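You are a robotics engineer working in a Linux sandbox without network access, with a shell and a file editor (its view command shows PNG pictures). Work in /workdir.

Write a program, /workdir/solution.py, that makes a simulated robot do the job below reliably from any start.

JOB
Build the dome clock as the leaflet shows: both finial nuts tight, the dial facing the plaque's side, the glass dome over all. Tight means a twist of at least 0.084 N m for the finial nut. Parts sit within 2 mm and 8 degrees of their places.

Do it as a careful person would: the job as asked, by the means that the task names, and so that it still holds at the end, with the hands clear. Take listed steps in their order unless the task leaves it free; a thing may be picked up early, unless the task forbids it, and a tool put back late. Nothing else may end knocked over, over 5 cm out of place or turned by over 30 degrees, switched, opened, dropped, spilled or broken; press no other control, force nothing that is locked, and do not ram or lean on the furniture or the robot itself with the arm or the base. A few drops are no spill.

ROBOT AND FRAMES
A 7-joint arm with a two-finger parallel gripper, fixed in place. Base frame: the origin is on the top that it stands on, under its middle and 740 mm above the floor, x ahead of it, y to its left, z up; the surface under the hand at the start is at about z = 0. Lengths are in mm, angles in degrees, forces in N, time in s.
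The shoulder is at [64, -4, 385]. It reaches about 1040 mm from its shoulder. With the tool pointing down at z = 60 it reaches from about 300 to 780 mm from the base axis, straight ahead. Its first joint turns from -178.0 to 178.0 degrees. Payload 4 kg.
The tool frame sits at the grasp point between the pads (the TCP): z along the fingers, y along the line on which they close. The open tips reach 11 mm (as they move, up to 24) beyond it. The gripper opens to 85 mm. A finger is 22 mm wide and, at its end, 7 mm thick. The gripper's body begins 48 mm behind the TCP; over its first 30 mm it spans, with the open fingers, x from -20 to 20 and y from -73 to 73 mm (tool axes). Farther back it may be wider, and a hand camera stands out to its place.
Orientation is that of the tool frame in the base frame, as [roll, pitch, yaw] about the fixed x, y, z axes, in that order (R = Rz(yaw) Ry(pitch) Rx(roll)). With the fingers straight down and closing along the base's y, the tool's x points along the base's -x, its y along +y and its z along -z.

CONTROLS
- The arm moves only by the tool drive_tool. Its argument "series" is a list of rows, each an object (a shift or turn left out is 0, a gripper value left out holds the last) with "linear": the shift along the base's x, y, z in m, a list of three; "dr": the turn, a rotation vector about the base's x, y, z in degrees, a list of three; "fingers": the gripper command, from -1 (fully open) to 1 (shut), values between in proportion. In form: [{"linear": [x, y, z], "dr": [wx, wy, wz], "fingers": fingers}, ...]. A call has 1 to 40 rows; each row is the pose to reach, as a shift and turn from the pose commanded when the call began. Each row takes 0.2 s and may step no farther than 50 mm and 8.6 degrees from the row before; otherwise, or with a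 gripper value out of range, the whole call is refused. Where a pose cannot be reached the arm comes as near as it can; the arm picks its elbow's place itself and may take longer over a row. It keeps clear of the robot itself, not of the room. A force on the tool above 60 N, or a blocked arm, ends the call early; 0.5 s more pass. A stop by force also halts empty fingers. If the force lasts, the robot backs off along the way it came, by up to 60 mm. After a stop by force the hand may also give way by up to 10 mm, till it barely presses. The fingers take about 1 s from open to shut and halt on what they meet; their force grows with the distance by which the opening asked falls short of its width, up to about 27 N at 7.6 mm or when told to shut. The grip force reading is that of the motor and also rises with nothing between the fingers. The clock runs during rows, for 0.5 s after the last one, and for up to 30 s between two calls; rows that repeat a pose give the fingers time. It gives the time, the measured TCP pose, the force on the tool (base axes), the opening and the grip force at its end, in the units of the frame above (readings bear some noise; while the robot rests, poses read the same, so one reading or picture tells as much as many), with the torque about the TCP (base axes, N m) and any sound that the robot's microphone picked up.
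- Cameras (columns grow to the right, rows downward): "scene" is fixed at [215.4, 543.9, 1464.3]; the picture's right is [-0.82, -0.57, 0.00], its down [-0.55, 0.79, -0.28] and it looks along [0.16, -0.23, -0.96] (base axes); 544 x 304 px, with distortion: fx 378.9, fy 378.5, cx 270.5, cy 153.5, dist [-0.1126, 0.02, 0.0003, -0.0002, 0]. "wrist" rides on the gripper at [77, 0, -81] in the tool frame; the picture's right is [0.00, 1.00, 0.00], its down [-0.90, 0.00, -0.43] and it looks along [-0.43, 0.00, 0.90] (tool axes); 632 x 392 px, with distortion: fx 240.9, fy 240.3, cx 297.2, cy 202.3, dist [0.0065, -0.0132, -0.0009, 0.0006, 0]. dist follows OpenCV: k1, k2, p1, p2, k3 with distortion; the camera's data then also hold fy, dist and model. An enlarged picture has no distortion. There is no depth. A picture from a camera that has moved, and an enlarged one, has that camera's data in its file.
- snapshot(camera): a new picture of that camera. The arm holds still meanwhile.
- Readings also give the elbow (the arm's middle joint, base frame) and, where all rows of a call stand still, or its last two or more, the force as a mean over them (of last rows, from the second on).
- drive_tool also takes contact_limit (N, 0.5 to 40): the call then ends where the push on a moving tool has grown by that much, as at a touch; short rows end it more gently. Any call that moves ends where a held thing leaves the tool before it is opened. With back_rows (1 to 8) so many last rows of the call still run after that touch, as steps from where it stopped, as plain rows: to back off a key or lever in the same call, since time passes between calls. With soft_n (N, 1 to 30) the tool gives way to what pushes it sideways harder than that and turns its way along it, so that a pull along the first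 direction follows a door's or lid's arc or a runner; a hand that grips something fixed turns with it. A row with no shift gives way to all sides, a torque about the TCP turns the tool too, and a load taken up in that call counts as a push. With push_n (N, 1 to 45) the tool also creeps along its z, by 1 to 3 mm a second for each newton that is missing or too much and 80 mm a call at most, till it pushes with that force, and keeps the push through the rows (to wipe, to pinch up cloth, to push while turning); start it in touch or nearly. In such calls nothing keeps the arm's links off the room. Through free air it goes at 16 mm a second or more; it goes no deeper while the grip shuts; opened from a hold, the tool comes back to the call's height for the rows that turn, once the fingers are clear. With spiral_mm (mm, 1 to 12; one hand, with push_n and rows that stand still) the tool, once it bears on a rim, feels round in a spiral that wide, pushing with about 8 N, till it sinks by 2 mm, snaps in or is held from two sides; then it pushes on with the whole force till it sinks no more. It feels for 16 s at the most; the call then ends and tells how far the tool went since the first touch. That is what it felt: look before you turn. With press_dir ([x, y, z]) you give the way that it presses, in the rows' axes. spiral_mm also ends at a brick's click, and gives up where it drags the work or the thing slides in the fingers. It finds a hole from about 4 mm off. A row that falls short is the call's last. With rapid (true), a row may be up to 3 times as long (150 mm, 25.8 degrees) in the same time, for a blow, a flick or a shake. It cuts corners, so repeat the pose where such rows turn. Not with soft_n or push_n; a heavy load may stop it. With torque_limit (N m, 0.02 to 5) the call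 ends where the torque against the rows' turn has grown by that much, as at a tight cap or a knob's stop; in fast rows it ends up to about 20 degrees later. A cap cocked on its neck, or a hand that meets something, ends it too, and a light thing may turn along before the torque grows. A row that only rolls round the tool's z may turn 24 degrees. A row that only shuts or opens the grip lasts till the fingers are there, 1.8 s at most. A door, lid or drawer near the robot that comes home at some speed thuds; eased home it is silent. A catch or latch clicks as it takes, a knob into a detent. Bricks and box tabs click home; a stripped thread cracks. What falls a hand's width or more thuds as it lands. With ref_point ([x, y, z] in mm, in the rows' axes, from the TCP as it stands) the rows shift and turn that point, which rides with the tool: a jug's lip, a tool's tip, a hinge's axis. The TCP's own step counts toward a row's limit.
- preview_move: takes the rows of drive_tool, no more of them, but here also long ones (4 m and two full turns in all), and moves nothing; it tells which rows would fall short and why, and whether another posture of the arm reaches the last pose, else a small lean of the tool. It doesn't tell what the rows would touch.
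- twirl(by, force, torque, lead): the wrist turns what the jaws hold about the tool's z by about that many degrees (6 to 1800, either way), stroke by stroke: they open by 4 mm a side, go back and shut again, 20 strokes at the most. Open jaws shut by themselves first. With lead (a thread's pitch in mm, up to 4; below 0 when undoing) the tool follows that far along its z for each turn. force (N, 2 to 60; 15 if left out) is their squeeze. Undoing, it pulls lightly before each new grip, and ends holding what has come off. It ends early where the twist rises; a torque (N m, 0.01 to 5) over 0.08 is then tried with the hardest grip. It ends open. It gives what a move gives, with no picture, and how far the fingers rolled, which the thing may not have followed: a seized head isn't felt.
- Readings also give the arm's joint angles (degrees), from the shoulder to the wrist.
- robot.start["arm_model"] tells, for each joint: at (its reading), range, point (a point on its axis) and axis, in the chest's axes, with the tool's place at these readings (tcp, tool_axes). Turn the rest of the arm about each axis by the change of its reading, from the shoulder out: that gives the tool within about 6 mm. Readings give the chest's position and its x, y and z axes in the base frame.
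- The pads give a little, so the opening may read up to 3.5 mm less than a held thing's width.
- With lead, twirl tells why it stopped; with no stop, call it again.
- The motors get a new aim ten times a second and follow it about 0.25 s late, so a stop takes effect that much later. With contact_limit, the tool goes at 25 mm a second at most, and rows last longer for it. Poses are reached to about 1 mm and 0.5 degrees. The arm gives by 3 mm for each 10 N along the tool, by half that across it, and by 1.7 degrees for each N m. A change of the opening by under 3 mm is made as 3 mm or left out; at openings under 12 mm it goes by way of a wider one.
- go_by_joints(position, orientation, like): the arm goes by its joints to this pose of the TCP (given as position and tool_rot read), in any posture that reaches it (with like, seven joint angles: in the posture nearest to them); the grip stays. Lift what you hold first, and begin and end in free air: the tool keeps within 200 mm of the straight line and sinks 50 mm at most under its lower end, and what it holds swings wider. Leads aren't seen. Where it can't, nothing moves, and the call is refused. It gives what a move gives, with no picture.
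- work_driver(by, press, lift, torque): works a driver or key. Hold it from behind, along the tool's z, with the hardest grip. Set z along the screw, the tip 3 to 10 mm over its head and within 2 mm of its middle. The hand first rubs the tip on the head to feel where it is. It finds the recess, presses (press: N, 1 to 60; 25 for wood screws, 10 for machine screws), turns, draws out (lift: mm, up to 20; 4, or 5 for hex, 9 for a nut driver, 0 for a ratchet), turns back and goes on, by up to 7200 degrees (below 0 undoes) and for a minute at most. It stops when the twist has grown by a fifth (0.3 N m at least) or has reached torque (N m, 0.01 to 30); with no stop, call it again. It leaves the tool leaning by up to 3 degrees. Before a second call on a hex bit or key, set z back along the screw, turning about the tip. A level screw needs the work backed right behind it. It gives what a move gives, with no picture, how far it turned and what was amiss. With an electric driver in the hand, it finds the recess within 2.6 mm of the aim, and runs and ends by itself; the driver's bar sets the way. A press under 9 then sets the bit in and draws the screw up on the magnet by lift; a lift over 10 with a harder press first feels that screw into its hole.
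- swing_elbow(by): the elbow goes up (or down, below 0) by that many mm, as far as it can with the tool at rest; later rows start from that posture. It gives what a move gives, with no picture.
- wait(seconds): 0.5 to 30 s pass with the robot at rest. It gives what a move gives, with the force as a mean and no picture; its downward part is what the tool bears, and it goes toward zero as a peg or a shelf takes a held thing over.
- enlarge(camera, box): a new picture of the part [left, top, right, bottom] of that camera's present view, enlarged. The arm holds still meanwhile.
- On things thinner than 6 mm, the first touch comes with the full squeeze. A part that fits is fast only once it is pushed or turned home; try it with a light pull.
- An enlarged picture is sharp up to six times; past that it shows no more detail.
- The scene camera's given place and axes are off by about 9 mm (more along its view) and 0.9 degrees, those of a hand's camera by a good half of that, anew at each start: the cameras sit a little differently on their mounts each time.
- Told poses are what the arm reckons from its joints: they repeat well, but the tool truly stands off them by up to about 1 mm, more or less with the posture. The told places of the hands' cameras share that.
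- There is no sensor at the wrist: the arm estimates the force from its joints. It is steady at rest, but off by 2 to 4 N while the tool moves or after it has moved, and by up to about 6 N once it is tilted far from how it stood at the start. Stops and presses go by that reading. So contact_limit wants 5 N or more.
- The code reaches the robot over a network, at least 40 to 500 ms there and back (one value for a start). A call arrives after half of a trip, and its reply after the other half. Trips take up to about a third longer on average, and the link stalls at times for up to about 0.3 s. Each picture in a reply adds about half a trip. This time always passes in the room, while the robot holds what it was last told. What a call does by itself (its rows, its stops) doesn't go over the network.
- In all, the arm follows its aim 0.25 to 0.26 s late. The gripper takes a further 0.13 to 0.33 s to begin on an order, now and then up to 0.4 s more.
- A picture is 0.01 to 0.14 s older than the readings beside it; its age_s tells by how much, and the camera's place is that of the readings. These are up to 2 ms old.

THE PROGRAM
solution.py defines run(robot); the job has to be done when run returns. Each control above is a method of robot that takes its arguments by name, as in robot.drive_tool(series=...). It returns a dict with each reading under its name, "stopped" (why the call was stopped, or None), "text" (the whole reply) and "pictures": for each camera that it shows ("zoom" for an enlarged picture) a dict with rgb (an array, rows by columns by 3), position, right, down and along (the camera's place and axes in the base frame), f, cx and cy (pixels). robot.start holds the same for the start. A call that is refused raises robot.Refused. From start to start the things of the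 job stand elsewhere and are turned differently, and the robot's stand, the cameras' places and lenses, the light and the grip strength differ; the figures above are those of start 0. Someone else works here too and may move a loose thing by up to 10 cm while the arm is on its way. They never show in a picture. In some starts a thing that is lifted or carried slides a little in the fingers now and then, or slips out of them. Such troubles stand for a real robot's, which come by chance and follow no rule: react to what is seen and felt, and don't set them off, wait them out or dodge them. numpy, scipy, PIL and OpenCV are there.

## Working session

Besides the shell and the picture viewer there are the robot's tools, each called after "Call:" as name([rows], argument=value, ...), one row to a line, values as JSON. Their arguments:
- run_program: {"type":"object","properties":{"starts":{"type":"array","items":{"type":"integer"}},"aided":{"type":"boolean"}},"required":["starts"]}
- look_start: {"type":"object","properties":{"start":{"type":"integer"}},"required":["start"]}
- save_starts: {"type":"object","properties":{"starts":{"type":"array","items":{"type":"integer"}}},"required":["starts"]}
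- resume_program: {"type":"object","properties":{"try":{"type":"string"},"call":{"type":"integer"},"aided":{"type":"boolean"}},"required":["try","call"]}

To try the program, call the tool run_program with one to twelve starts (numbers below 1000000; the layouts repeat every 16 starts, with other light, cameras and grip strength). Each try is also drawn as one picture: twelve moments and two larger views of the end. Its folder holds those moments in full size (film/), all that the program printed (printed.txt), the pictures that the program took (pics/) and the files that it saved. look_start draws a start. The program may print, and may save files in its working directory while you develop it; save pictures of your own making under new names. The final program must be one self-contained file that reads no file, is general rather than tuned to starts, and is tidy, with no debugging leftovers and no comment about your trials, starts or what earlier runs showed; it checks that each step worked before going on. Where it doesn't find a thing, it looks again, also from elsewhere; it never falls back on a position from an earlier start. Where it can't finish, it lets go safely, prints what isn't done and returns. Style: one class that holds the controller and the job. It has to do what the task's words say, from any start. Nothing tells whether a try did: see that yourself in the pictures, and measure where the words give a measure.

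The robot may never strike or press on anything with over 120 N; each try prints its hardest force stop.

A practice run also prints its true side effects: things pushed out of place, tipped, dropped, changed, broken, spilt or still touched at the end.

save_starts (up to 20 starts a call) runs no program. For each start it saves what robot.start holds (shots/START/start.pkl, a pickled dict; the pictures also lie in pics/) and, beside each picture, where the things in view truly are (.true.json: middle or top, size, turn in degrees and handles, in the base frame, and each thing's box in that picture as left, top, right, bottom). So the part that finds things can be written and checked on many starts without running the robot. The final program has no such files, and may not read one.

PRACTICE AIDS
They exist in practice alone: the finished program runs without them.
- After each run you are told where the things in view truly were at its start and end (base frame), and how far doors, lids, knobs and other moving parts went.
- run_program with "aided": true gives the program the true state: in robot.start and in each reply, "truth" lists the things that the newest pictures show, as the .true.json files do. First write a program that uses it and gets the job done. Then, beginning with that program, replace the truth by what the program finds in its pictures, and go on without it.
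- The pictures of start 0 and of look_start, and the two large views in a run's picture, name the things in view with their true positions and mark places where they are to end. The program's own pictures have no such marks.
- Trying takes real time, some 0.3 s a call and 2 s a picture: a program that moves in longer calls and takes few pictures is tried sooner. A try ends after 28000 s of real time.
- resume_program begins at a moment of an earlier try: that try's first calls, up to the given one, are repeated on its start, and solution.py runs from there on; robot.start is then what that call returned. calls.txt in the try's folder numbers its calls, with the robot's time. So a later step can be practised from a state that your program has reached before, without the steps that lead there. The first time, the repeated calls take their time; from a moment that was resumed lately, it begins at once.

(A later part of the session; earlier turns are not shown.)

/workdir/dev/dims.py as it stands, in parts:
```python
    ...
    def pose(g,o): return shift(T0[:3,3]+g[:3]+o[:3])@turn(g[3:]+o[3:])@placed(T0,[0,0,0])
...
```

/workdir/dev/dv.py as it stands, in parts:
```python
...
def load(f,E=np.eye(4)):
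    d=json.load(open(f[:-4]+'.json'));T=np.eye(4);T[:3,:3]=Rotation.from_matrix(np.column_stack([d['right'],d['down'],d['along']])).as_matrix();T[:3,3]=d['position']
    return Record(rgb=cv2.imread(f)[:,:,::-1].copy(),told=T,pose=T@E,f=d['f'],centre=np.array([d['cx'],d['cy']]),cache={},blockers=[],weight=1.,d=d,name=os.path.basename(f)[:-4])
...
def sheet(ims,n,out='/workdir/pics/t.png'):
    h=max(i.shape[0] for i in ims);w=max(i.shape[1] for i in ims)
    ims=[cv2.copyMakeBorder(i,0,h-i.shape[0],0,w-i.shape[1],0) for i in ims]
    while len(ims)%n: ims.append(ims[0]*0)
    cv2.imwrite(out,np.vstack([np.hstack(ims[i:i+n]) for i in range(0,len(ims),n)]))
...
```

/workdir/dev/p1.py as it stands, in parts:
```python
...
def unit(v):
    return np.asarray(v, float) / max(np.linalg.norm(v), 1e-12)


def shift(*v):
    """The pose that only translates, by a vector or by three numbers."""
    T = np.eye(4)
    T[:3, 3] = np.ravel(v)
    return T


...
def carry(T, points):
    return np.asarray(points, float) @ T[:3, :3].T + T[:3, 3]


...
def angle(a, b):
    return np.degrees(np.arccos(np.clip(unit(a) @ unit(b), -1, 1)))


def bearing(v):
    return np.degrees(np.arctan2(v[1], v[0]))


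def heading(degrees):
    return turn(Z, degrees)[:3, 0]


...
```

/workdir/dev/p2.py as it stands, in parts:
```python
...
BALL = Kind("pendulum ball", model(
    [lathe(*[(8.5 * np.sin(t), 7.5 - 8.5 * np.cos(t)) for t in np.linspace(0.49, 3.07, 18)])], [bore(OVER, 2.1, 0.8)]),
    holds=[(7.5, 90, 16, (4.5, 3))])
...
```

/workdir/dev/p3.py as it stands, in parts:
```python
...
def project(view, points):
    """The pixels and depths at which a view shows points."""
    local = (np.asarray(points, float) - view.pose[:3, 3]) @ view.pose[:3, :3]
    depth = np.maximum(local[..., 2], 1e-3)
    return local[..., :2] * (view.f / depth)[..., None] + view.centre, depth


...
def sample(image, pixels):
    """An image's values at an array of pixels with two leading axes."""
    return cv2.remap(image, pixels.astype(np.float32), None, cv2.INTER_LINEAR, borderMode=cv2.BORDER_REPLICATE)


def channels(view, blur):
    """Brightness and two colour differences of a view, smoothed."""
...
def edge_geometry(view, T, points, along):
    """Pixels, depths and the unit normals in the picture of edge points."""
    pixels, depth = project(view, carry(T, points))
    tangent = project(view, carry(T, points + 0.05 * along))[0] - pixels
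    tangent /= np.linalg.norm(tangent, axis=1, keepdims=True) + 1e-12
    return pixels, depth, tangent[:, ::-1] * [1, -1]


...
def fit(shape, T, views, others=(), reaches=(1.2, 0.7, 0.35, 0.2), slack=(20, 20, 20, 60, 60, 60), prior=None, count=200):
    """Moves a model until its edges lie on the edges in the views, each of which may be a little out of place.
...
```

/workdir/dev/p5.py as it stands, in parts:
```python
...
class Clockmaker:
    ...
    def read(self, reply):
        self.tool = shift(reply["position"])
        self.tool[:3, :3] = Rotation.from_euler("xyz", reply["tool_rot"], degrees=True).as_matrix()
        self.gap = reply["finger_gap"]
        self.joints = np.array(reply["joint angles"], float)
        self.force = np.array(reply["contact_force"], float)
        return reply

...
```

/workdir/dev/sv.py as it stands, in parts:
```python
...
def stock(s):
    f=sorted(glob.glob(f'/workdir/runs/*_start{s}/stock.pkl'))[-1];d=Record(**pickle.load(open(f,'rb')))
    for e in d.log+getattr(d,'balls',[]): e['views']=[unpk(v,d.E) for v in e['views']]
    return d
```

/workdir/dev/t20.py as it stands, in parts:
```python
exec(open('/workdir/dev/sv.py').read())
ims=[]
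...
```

View /workdir/pics/leaf.png

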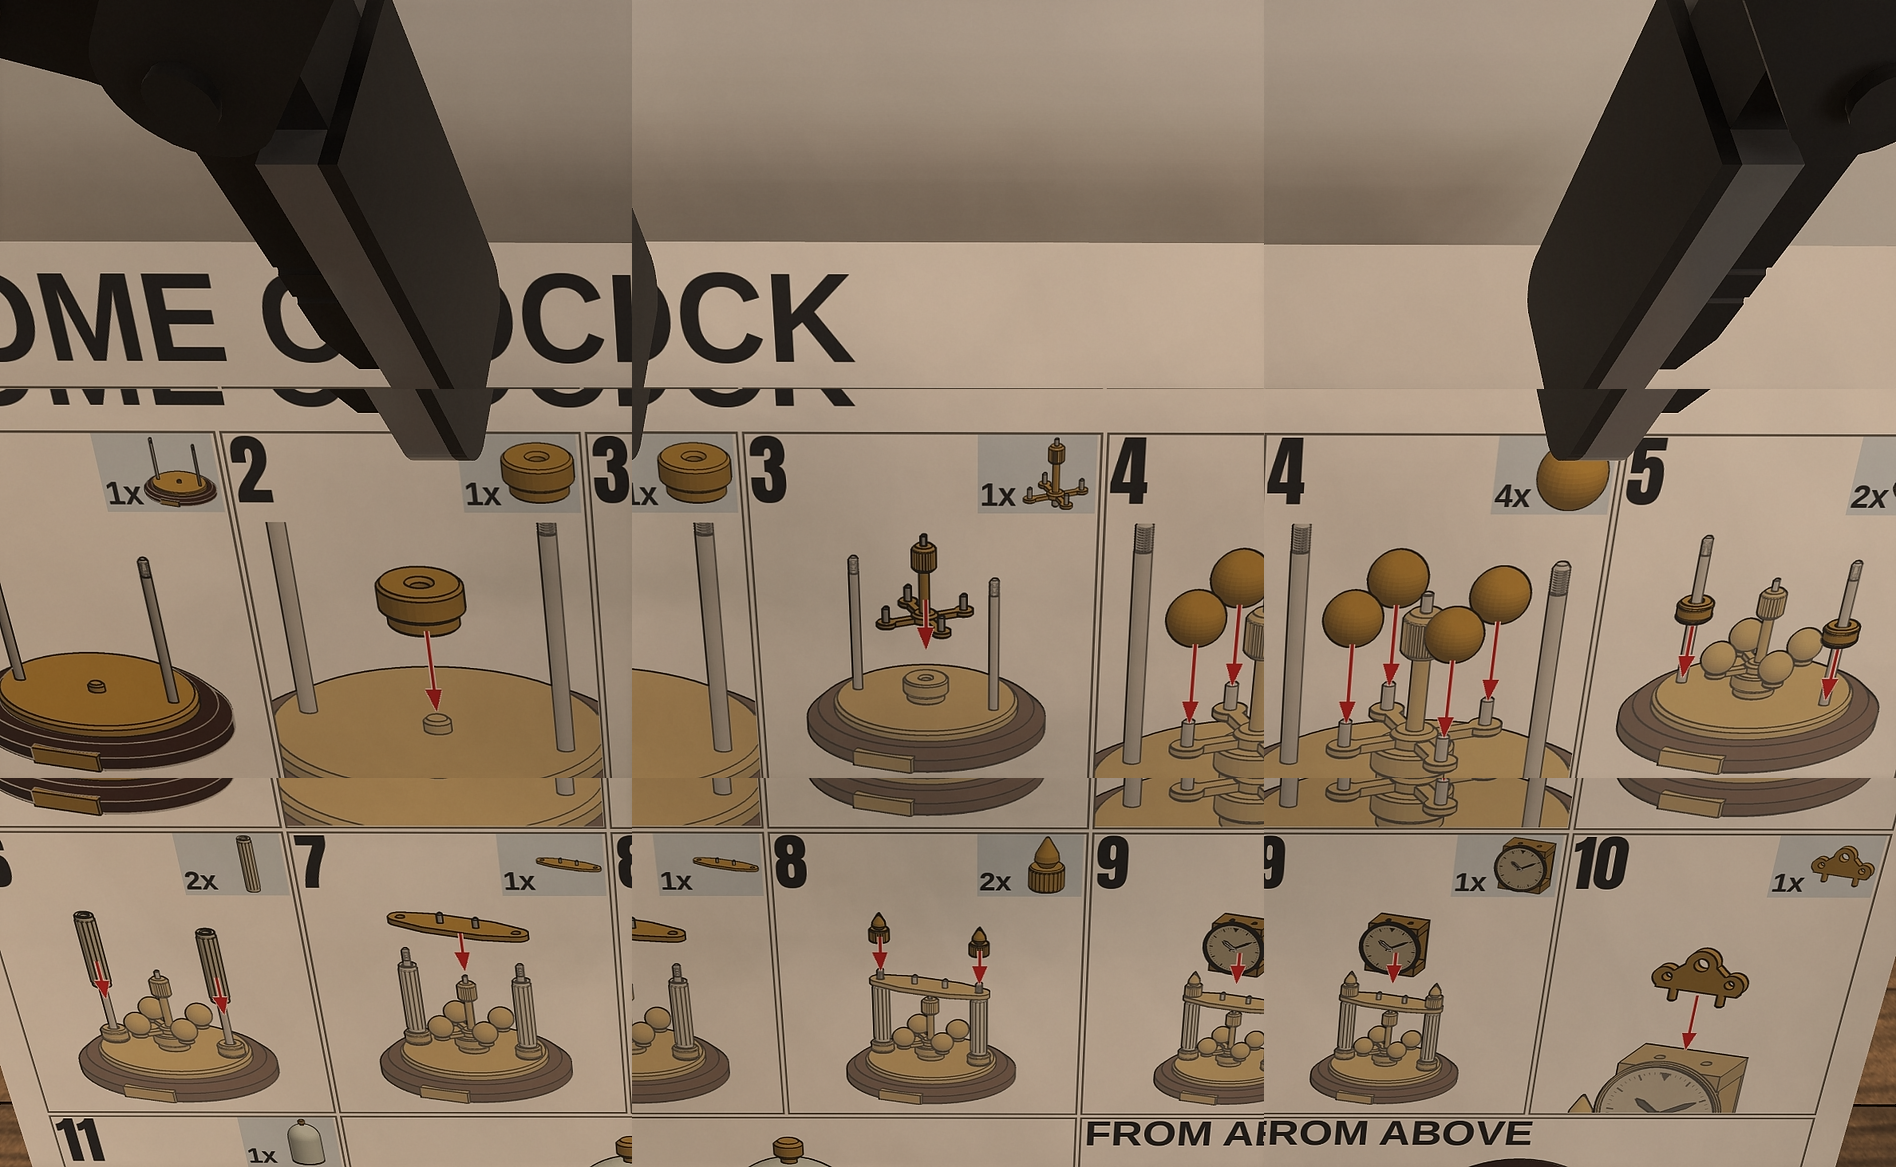

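```bash
cd /workdir && cat > dev/lay.py <<'E'
import json,glob,numpy as np
for s in range(16):
    T={}
    for f in glob.glob(f'/workdir/shots/{s}/pics/*.true.json'):
        for t in json.load(open(f))['things']: T[(t['name'],tuple(t['centre']))]=t
    o=[]
    for t in T.values():
        n=t['name'].split()[-1];c=t['centre']
        if n in('base','dome') or (t['tilt']>3 and n!='nut') or np.hypot(c[0]-60,c[1])>700 or np.hypot(c[0]-60,c[1])<260: o.append(f"{n}({c[0]:.0f},{c[1]:.0f})"+(f"t{t['tilt']}" if t['tilt']>3 else '')+(f"y{t['yaw']:.0f}" if n=='base' else ''))
    print(s,' '.join(o))
E
python3 dev/lay.py
```

```text
0 base(486,109)y-45 ball(706,404) ball(523,470)t116 platform(295,51) crest(307,-22) dome(304,-209)
1 base(339,341)y123 carrier(703,446) ball(742,409) column(671,342) platform(268,146) movement(430,52)t68 crest(279,72) dome(241,-60)
2 base(306,370)y-166 ball(161,709) column(424,644) dome(327,-8) nut(152,219)t90 nut(167,45)t90
3 base(509,156)y-135 ball(756,441)t60 column(760,300) dome(262,-114)
4 base(532,75)y42 cup(820,252) ball(801,261)t100 column(744,191) dome(216,-156)
5 base(464,123)y-133 cup(539,199)t68 ball(756,148)t96 column(743,260) dome(288,-243)
6 base(566,101)y-134 cup(719,129)t69 ball(776,391) ball(764,353) ball(530,340)t79 ball(627,432) column(774,237) dome(241,-147)
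7 base(473,149)y-134 cup(716,288) ball(658,391) plinth(648,430) plinth(749,203) platform(305,49) crest(315,-25) dome(196,-125)
8 base(368,58)y134 carrier(689,220)t24 platform(286,-88) dome(141,-224)
9 base(465,194)y-137 carrier(642,220)t24 ball(483,296)t158 column(730,357) plinth(734,397) movement(442,-51)t87 dome(251,-114)
10 base(486,269)y0 ball(220,169) ball(478,357)t79 plinth(278,140) crest(707,292) dome(855,197) nut(685,420)t90
11 base(507,145)y-120 cup(491,307)t31 ball(680,173)t60 plinth(645,500) column(704,308) movement(461,-30)t87 dome(276,-157)
12 base(259,412)y-169 ball(146,486)t158 ball(274,754) column(367,659) plinth(452,655) dome(226,40)
13 base(470,214)y-4 ball(171,133) dome(824,207)
14 base(569,95)y-164 plinth(844,244) column(773,245) plinth(803,300)t46 dome(251,-135) nut(285,113)t90
15 base(455,37)y-131 carrier(579,268)t25 dome(228,-219)
```

```bash
cd /workdir && ls runs/016_start37/pics | sed -n '1,8p;100,104p'; head -c 900 runs/016_start37/calls.txt; echo; tail -n 3 runs/016_start37/calls.txt | cut -c1-250; du -sh runs; df -h /workdir | tail -1; cat runs/016_start37/pics/$(ls runs/016_start37/pics | sed -n 101p) | head -c 600
```

```text
000_scene.json
000_scene.png
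000_wrist.json
000_wrist.png
001_zoom.json
001_zoom.png
002_zoom.json
002_zoom.png
130_zoom.png
135_zoom.json
135_zoom.png
138_zoom.json
138_zoom.png
1 0.1 s enlarge
2 0.3 s enlarge
3 2.2 s drive_tool
4 5.3 s go_by_joints
5 6.7 s drive_tool
6 6.8 s enlarge
7 10.8 s go_by_joints
8 14.6 s go_by_joints
9 15.9 s drive_tool
10 16.0 s enlarge
11 20.0 s go_by_joints
12 23.8 s go_by_joints
13 25.0 s drive_tool
14 25.2 s enlarge
15 27.9 s go_by_joints
16 29.3 s drive_tool
17 29.5 s enlarge
18 29.8 s enlarge
19 30.0 s enlarge
20 30.2 s enlarge
21 33.2 s go_by_joints
22 36.0 s go_by_joints
23 37.3 s drive_tool
24 37.4 s enlarge
25 37.6 s enlarge
26 37.9 s enlarge
27 38.1 s enlarge
28 41.4 s go_by_joints
29 42.7 s drive_tool
30 42.8 s enlarge
31 43.1 s enlarge
32 43.3 s enlarge
33 43.6 s enlarge
34 46.2 s go_by_joints
35 47.5 s drive_tool
36 47.6 s enlarge
37 47.9 s enlarge
38 48.1 s enlarge
39 48.3 s enlarge
40 51.1 s go_by_joints
41 53.7 s go_by_joints
42 55.0 s drive_tool
43 55.1 s enlarge
44 55.3 s enlarge
45 55.5 s enlarge
46 55.8 s enlarge

291 580.6 s go_by_joints
292 582.3 s drive_tool
293 582.5 s enlarge
1.1G	runs
/dev/vda        252G  2.5G   79G   4% /
{"position": [473.9, 480.5, 187.2], "right": [0.8668, 0.4988, 0.0031], "down": [0.4486, -0.7823, 0.4321], "along": [0.218, -0.3731, -0.9018], "f": 1416.3, "cx": 320.3, "cy": -15.7, "age_s": 0.021}
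```

```bash
cd /workdir && cat > dev/t21.py <<'E'
exec(open('/workdir/dev/sv.py').read())
ims=[]
for s in map(int,sys.argv[1:]):
    d=stock(s)
    for b in getattr(d,'balls',[]):
        t=min([t for t in d.truth if 'ball' in t['name']],key=lambda t:np.linalg.norm(t['centre']-b['centre']))
        if t['tilt']==0 and s!=41: continue
        row=[]
        for v in b['views']:
            p,dep=project(v,b['centre']);r=int(11*v.f/dep)
            im=cv2.resize(cv2.getRectSubPix(v.rgb,(2*r,2*r),tuple(map(float,p)))[...,::-1],(220,220),interpolation=cv2.INTER_AREA);im=(255*(im/255)**.75).astype('u1')
            e=v.pose[:3,3]-b['centre'];cv2.putText(im,f"{s} {t['tilt']} {angle(e,Z):.0f} {bearing(e):.0f}",(2,10),0,.38,(255,255,0),1);row.append(im)
        ims+=row+[row[0]*0]*(5-len(row))
sheet(ims[:20],5)
E
OMP_NUM_THREADS=1 python3 dev/t21.py 41
```

```text
(no output)
```

View /workdir/pics/t.png

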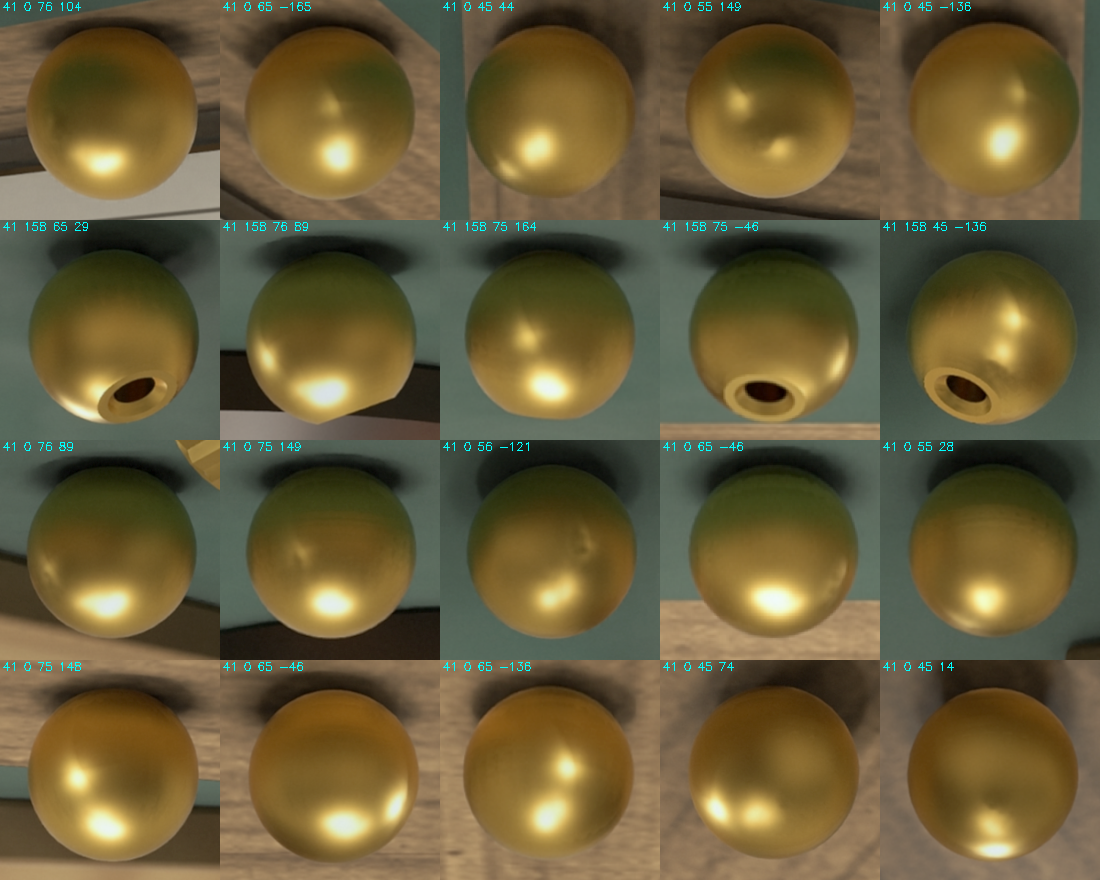

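```bash
cd /workdir && cat > dev/hole.py <<'E'
def find_hole(ball, views, others):
    """Which way the hole of a ball points, or None if no view shows it, and whether the views could have missed it."""
    count = 4000
    heights = np.linspace(-0.999, 0.999, count)
    attitudes = Rotation.from_euler("yz", np.column_stack([np.arccos(heights), np.arange(count) * np.pi * (3 - 5 ** 0.5)]))
    axes = attitudes.as_matrix().transpose(0, 2, 1)
    around = np.array([heading(degrees) for degrees in range(0, 360, 18)])
    rims = np.concatenate([radius * around - depth * Z for radius, depth in ((4, 7.5), (2.9, 7.5), (2.1, 6.7))]) @ axes
    along = np.tile(np.cross(Z, around), (3, 1)) @ axes
    scores, extent = np.zeros((2, count))
    for view in views:
        T = fit(BALL.shape, ball, [view], others, (1, 0.5, 0.25), (1, 1, 1, 0.1, 0.1, 0.1))[0]
        middle = carry(T, BALL.shape.middle * 0 + 7.5 * Z)
        eye = unit(view.pose[:3, 3] - middle)
        pixels, depth, normal = (a.reshape(count, 60, -1) for a in edge_geometry(view, shift(middle), rims.reshape(-1, 3), along.reshape(-1, 3)))
        scale = view.f / depth.mean()
        smooth = channels(view, 0.5 * scale)
        detail = (channels(view, 0.12 * scale) - smooth) / (smooth[..., :1] + 25)
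        step = np.linalg.norm(sample(detail, pixels + 0.2 * scale * normal) - sample(detail, pixels - 0.2 * scale * normal), axis=-1)
        facing = (-axes[:, 2] @ eye > 0.15)[:, None] | ((rims @ eye > 0) & (np.arange(60) < 20))
        length = np.linalg.norm(np.cross(along, eye), axis=-1) * facing * (np.linalg.norm(np.cross(rims, eye), axis=-1) < 7.9)
        scores += np.sum(length * (step ** 2 / (step ** 2 + K ** 2) - B), axis=1)
        extent += length.sum(axis=1)
    return scores, extent, -axes[:, 2]
E
cat > dev/t22.py <<'E'
exec(open('/workdir/dev/sv.py').read());exec(open('/workdir/dev/hole.py').read())
K=float(os.environ.get('K',.06));B=float(os.environ.get('B',.3))
for s in map(int,sys.argv[1:]):
    d=stock(s)
    for b in getattr(d,'balls',[]):
        t=min([t for t in d.truth if 'ball' in t['name']],key=lambda t:np.linalg.norm(t['centre']-b['centre']))
        t0=time.time();sc,ex,dirs=find_hole(shift(b['centre']-7.5*Z),b['views'],[]);i=sc.argmax();tl=np.degrees(np.arccos(-dirs[:,2]))
        print(s,t['tilt'],t['yaw'],f"score {sc[i]:.1f} ext {ex[i]:.0f} tilt {tl[i]:.0f} az {bearing(dirs[i]):.0f} | min ext at 40/60/80: {[round(ex[abs(tl-a)<3].min()) for a in (40,60,80,100)]} best at 40/60/80 {[round(sc[abs(tl-a)<4].max(),1) for a in (40,60,80,100)]} {time.time()-t0:.1f}s")
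E
OMP_NUM_THREADS=1 python3 dev/t22.py 37 38 41 43 46 47 | sed 's/np.float64//g'
```

```text
37 116 -28.0 score 3.9 ext 10 tilt 24 az 135 | min ext at 40/60/80: [0, 0, 0, 0] best at 40/60/80 [(2.5), (1.1), (3.7), (2.2)] 0.4s
37 0 -21.0 score 6.7 ext 30 tilt 40 az -90 | min ext at 40/60/80: [0, 9, 41, 63] best at 40/60/80 [(6.7), (5.5), (4.3), (-7.5)] 0.4s
37 0 120.0 score 0.0 ext 0 tilt 55 az -46 | min ext at 40/60/80: [0, 1, 31, 53] best at 40/60/80 [(0.0), (-0.3), (-8.6), (-14.7)] 0.4s
37 0 -166.0 score 3.9 ext 186 tilt 170 az 70 | min ext at 40/60/80: [0, 7, 39, 76] best at 40/60/80 [(1.4), (1.5), (-5.3), (-2.6)] 0.4s
38 0 124.0 score 1.2 ext 10 tilt 136 az 39 | min ext at 40/60/80: [0, 0, 0, 0] best at 40/60/80 [(0.8), (0.4), (0.5), (0.7)] 0.4s
38 0 -13.0 score 7.7 ext 211 tilt 149 az -178 | min ext at 40/60/80: [0, 0, 0, 0] best at 40/60/80 [(0.3), (0.3), (0.9), (1.3)] 0.4s
38 0 117.0 score 22.5 ext 192 tilt 155 az 164 | min ext at 40/60/80: [0, 3, 28, 43] best at 40/60/80 [(1.2), (1.0), (-3.4), (-5.0)] 0.4s
38 79 45.0 score 23.1 ext 62 tilt 60 az 78 | min ext at 40/60/80: [5, 35, 64, 95] best at 40/60/80 [(7.2), (23.1), (12.7), (17.4)] 0.4s
41 0 68.0 score 1.9 ext 13 tilt 33 az 166 | min ext at 40/60/80: [0, 0, 0, 9] best at 40/60/80 [(1.6), (0.8), (0.5), (-1.2)] 0.4s
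41 158 -118.0 score 76.5 ext 130 tilt 159 az -29 | min ext at 40/60/80: [5, 34, 61, 88] best at 40/60/80 [(0.4), (-5.3), (-11.2), (-10.8)] 0.4s
41 0 -20.0 score 10.8 ext 168 tilt 163 az 158 | min ext at 40/60/80: [5, 34, 53, 87] best at 40/60/80 [(0.3), (-6.0), (-10.0), (-9.3)] 0.4s
41 0 -21.0 score 7.4 ext 157 tilt 144 az -180 | min ext at 40/60/80: [0, 31, 62, 89] best at 40/60/80 [(3.3), (-0.2), (-9.8), (-8.8)] 0.4s
43 0 50.0 score 1.5 ext 30 tilt 26 az 127 | min ext at 40/60/80: [0, 0, 5, 35] best at 40/60/80 [(1.2), (1.1), (1.4), (-0.9)] 0.3s
43 0 -158.0 score 11.1 ext 193 tilt 161 az -174 | min ext at 40/60/80: [0, 5, 39, 82] best at 40/60/80 [(2.5), (2.6), (0.9), (-2.9)] 0.4s
43 60 3.0 score 2.9 ext 13 tilt 38 az 128 | min ext at 40/60/80: [0, 0, 0, 3] best at 40/60/80 [(2.9), (0.6), (0.2), (0.7)] 0.4s
43 0 54.0 score 20.0 ext 55 tilt 48 az -42 | min ext at 40/60/80: [5, 37, 64, 94] best at 40/60/80 [(16.1), (14.8), (2.7), (-7.2)] 0.4s
46 0 83.0 score 2.7 ext 9 tilt 35 az -169 | min ext at 40/60/80: [0, 8, 40, 63] best at 40/60/80 [(2.3), (1.7), (-2.5), (-2.9)] 0.4s
46 0 -153.0 score 2.3 ext 8 tilt 90 az -47 | min ext at 40/60/80: [0, 0, 0, 10] best at 40/60/80 [(1.8), (0.8), (1.0), (-1.0)] 0.4s
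46 0 -121.0 score 1.9 ext 7 tilt 52 az 38 | min ext at 40/60/80: [0, 6, 39, 62] best at 40/60/80 [(1.5), (1.2), (-2.5), (-4.2)] 0.4s
46 0 74.0 score 6.0 ext 144 tilt 155 az 144 | min ext at 40/60/80: [6, 37, 55, 67] best at 40/60/80 [(2.2), (0.6), (-1.8), (-2.7)] 0.4s
47 0 46.0 score 1.2 ext 48 tilt 67 az 59 | min ext at 40/60/80: [5, 36, 57, 89] best at 40/60/80 [(0.5), (0.3), (-2.5), (-7.1)] 0.4s
47 0 106.0 score 11.5 ext 55 tilt 47 az -119 | min ext at 40/60/80: [0, 6, 37, 58] best at 40/60/80 [(7.0), (1.7), (2.7), (3.9)] 0.4s
47 0 49.0 score 10.0 ext 33 tilt 36 az 58 | min ext at 40/60/80: [0, 0, 3, 30] best at 40/60/80 [(10.0), (0.1), (0.9), (1.4)] 0.3s
47 0 80.0 score 1.4 ext 7 tilt 34 az -117 | min ext at 40/60/80: [0, 8, 40, 82] best at 40/60/80 [(0.5), (0.6), (-3.5), (-9.4)] 0.4s
```

```bash
cd /workdir && cat > dev/t21.py <<'E'
exec(open('/workdir/dev/sv.py').read())
ims=[]
for a in sys.argv[1:]:
    s,k=map(int,a.split(':'));d=stock(s);b=d.balls[k]
    t=min([t for t in d.truth if 'ball' in t['name']],key=lambda t:np.linalg.norm(t['centre']-b['centre']))
    row=[]
    for v in b['views']:
        p,dep=project(v,b['centre']);r=int(11*v.f/dep)
        im=cv2.resize(cv2.getRectSubPix(v.rgb,(2*r,2*r),tuple(map(float,p)))[::-1,::-1,::-1],(220,220),interpolation=cv2.INTER_AREA);im=(255*(im/255)**.7).astype('u1')
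        e=v.pose[:3,3]-b['centre'];cv2.putText(im,f"{s} {t['tilt']} {angle(e,Z):.0f} {bearing(e):.0f}",(2,10),0,.38,(255,255,0),1);row.append(im)
    ims+=row+[row[0]*0]*(5-len(row))
sheet(ims[:20],5)
E
OMP_NUM_THREADS=1 python3 dev/t21.py 38:2 38:3 43:3 47:1
```

```text
(no output)
```

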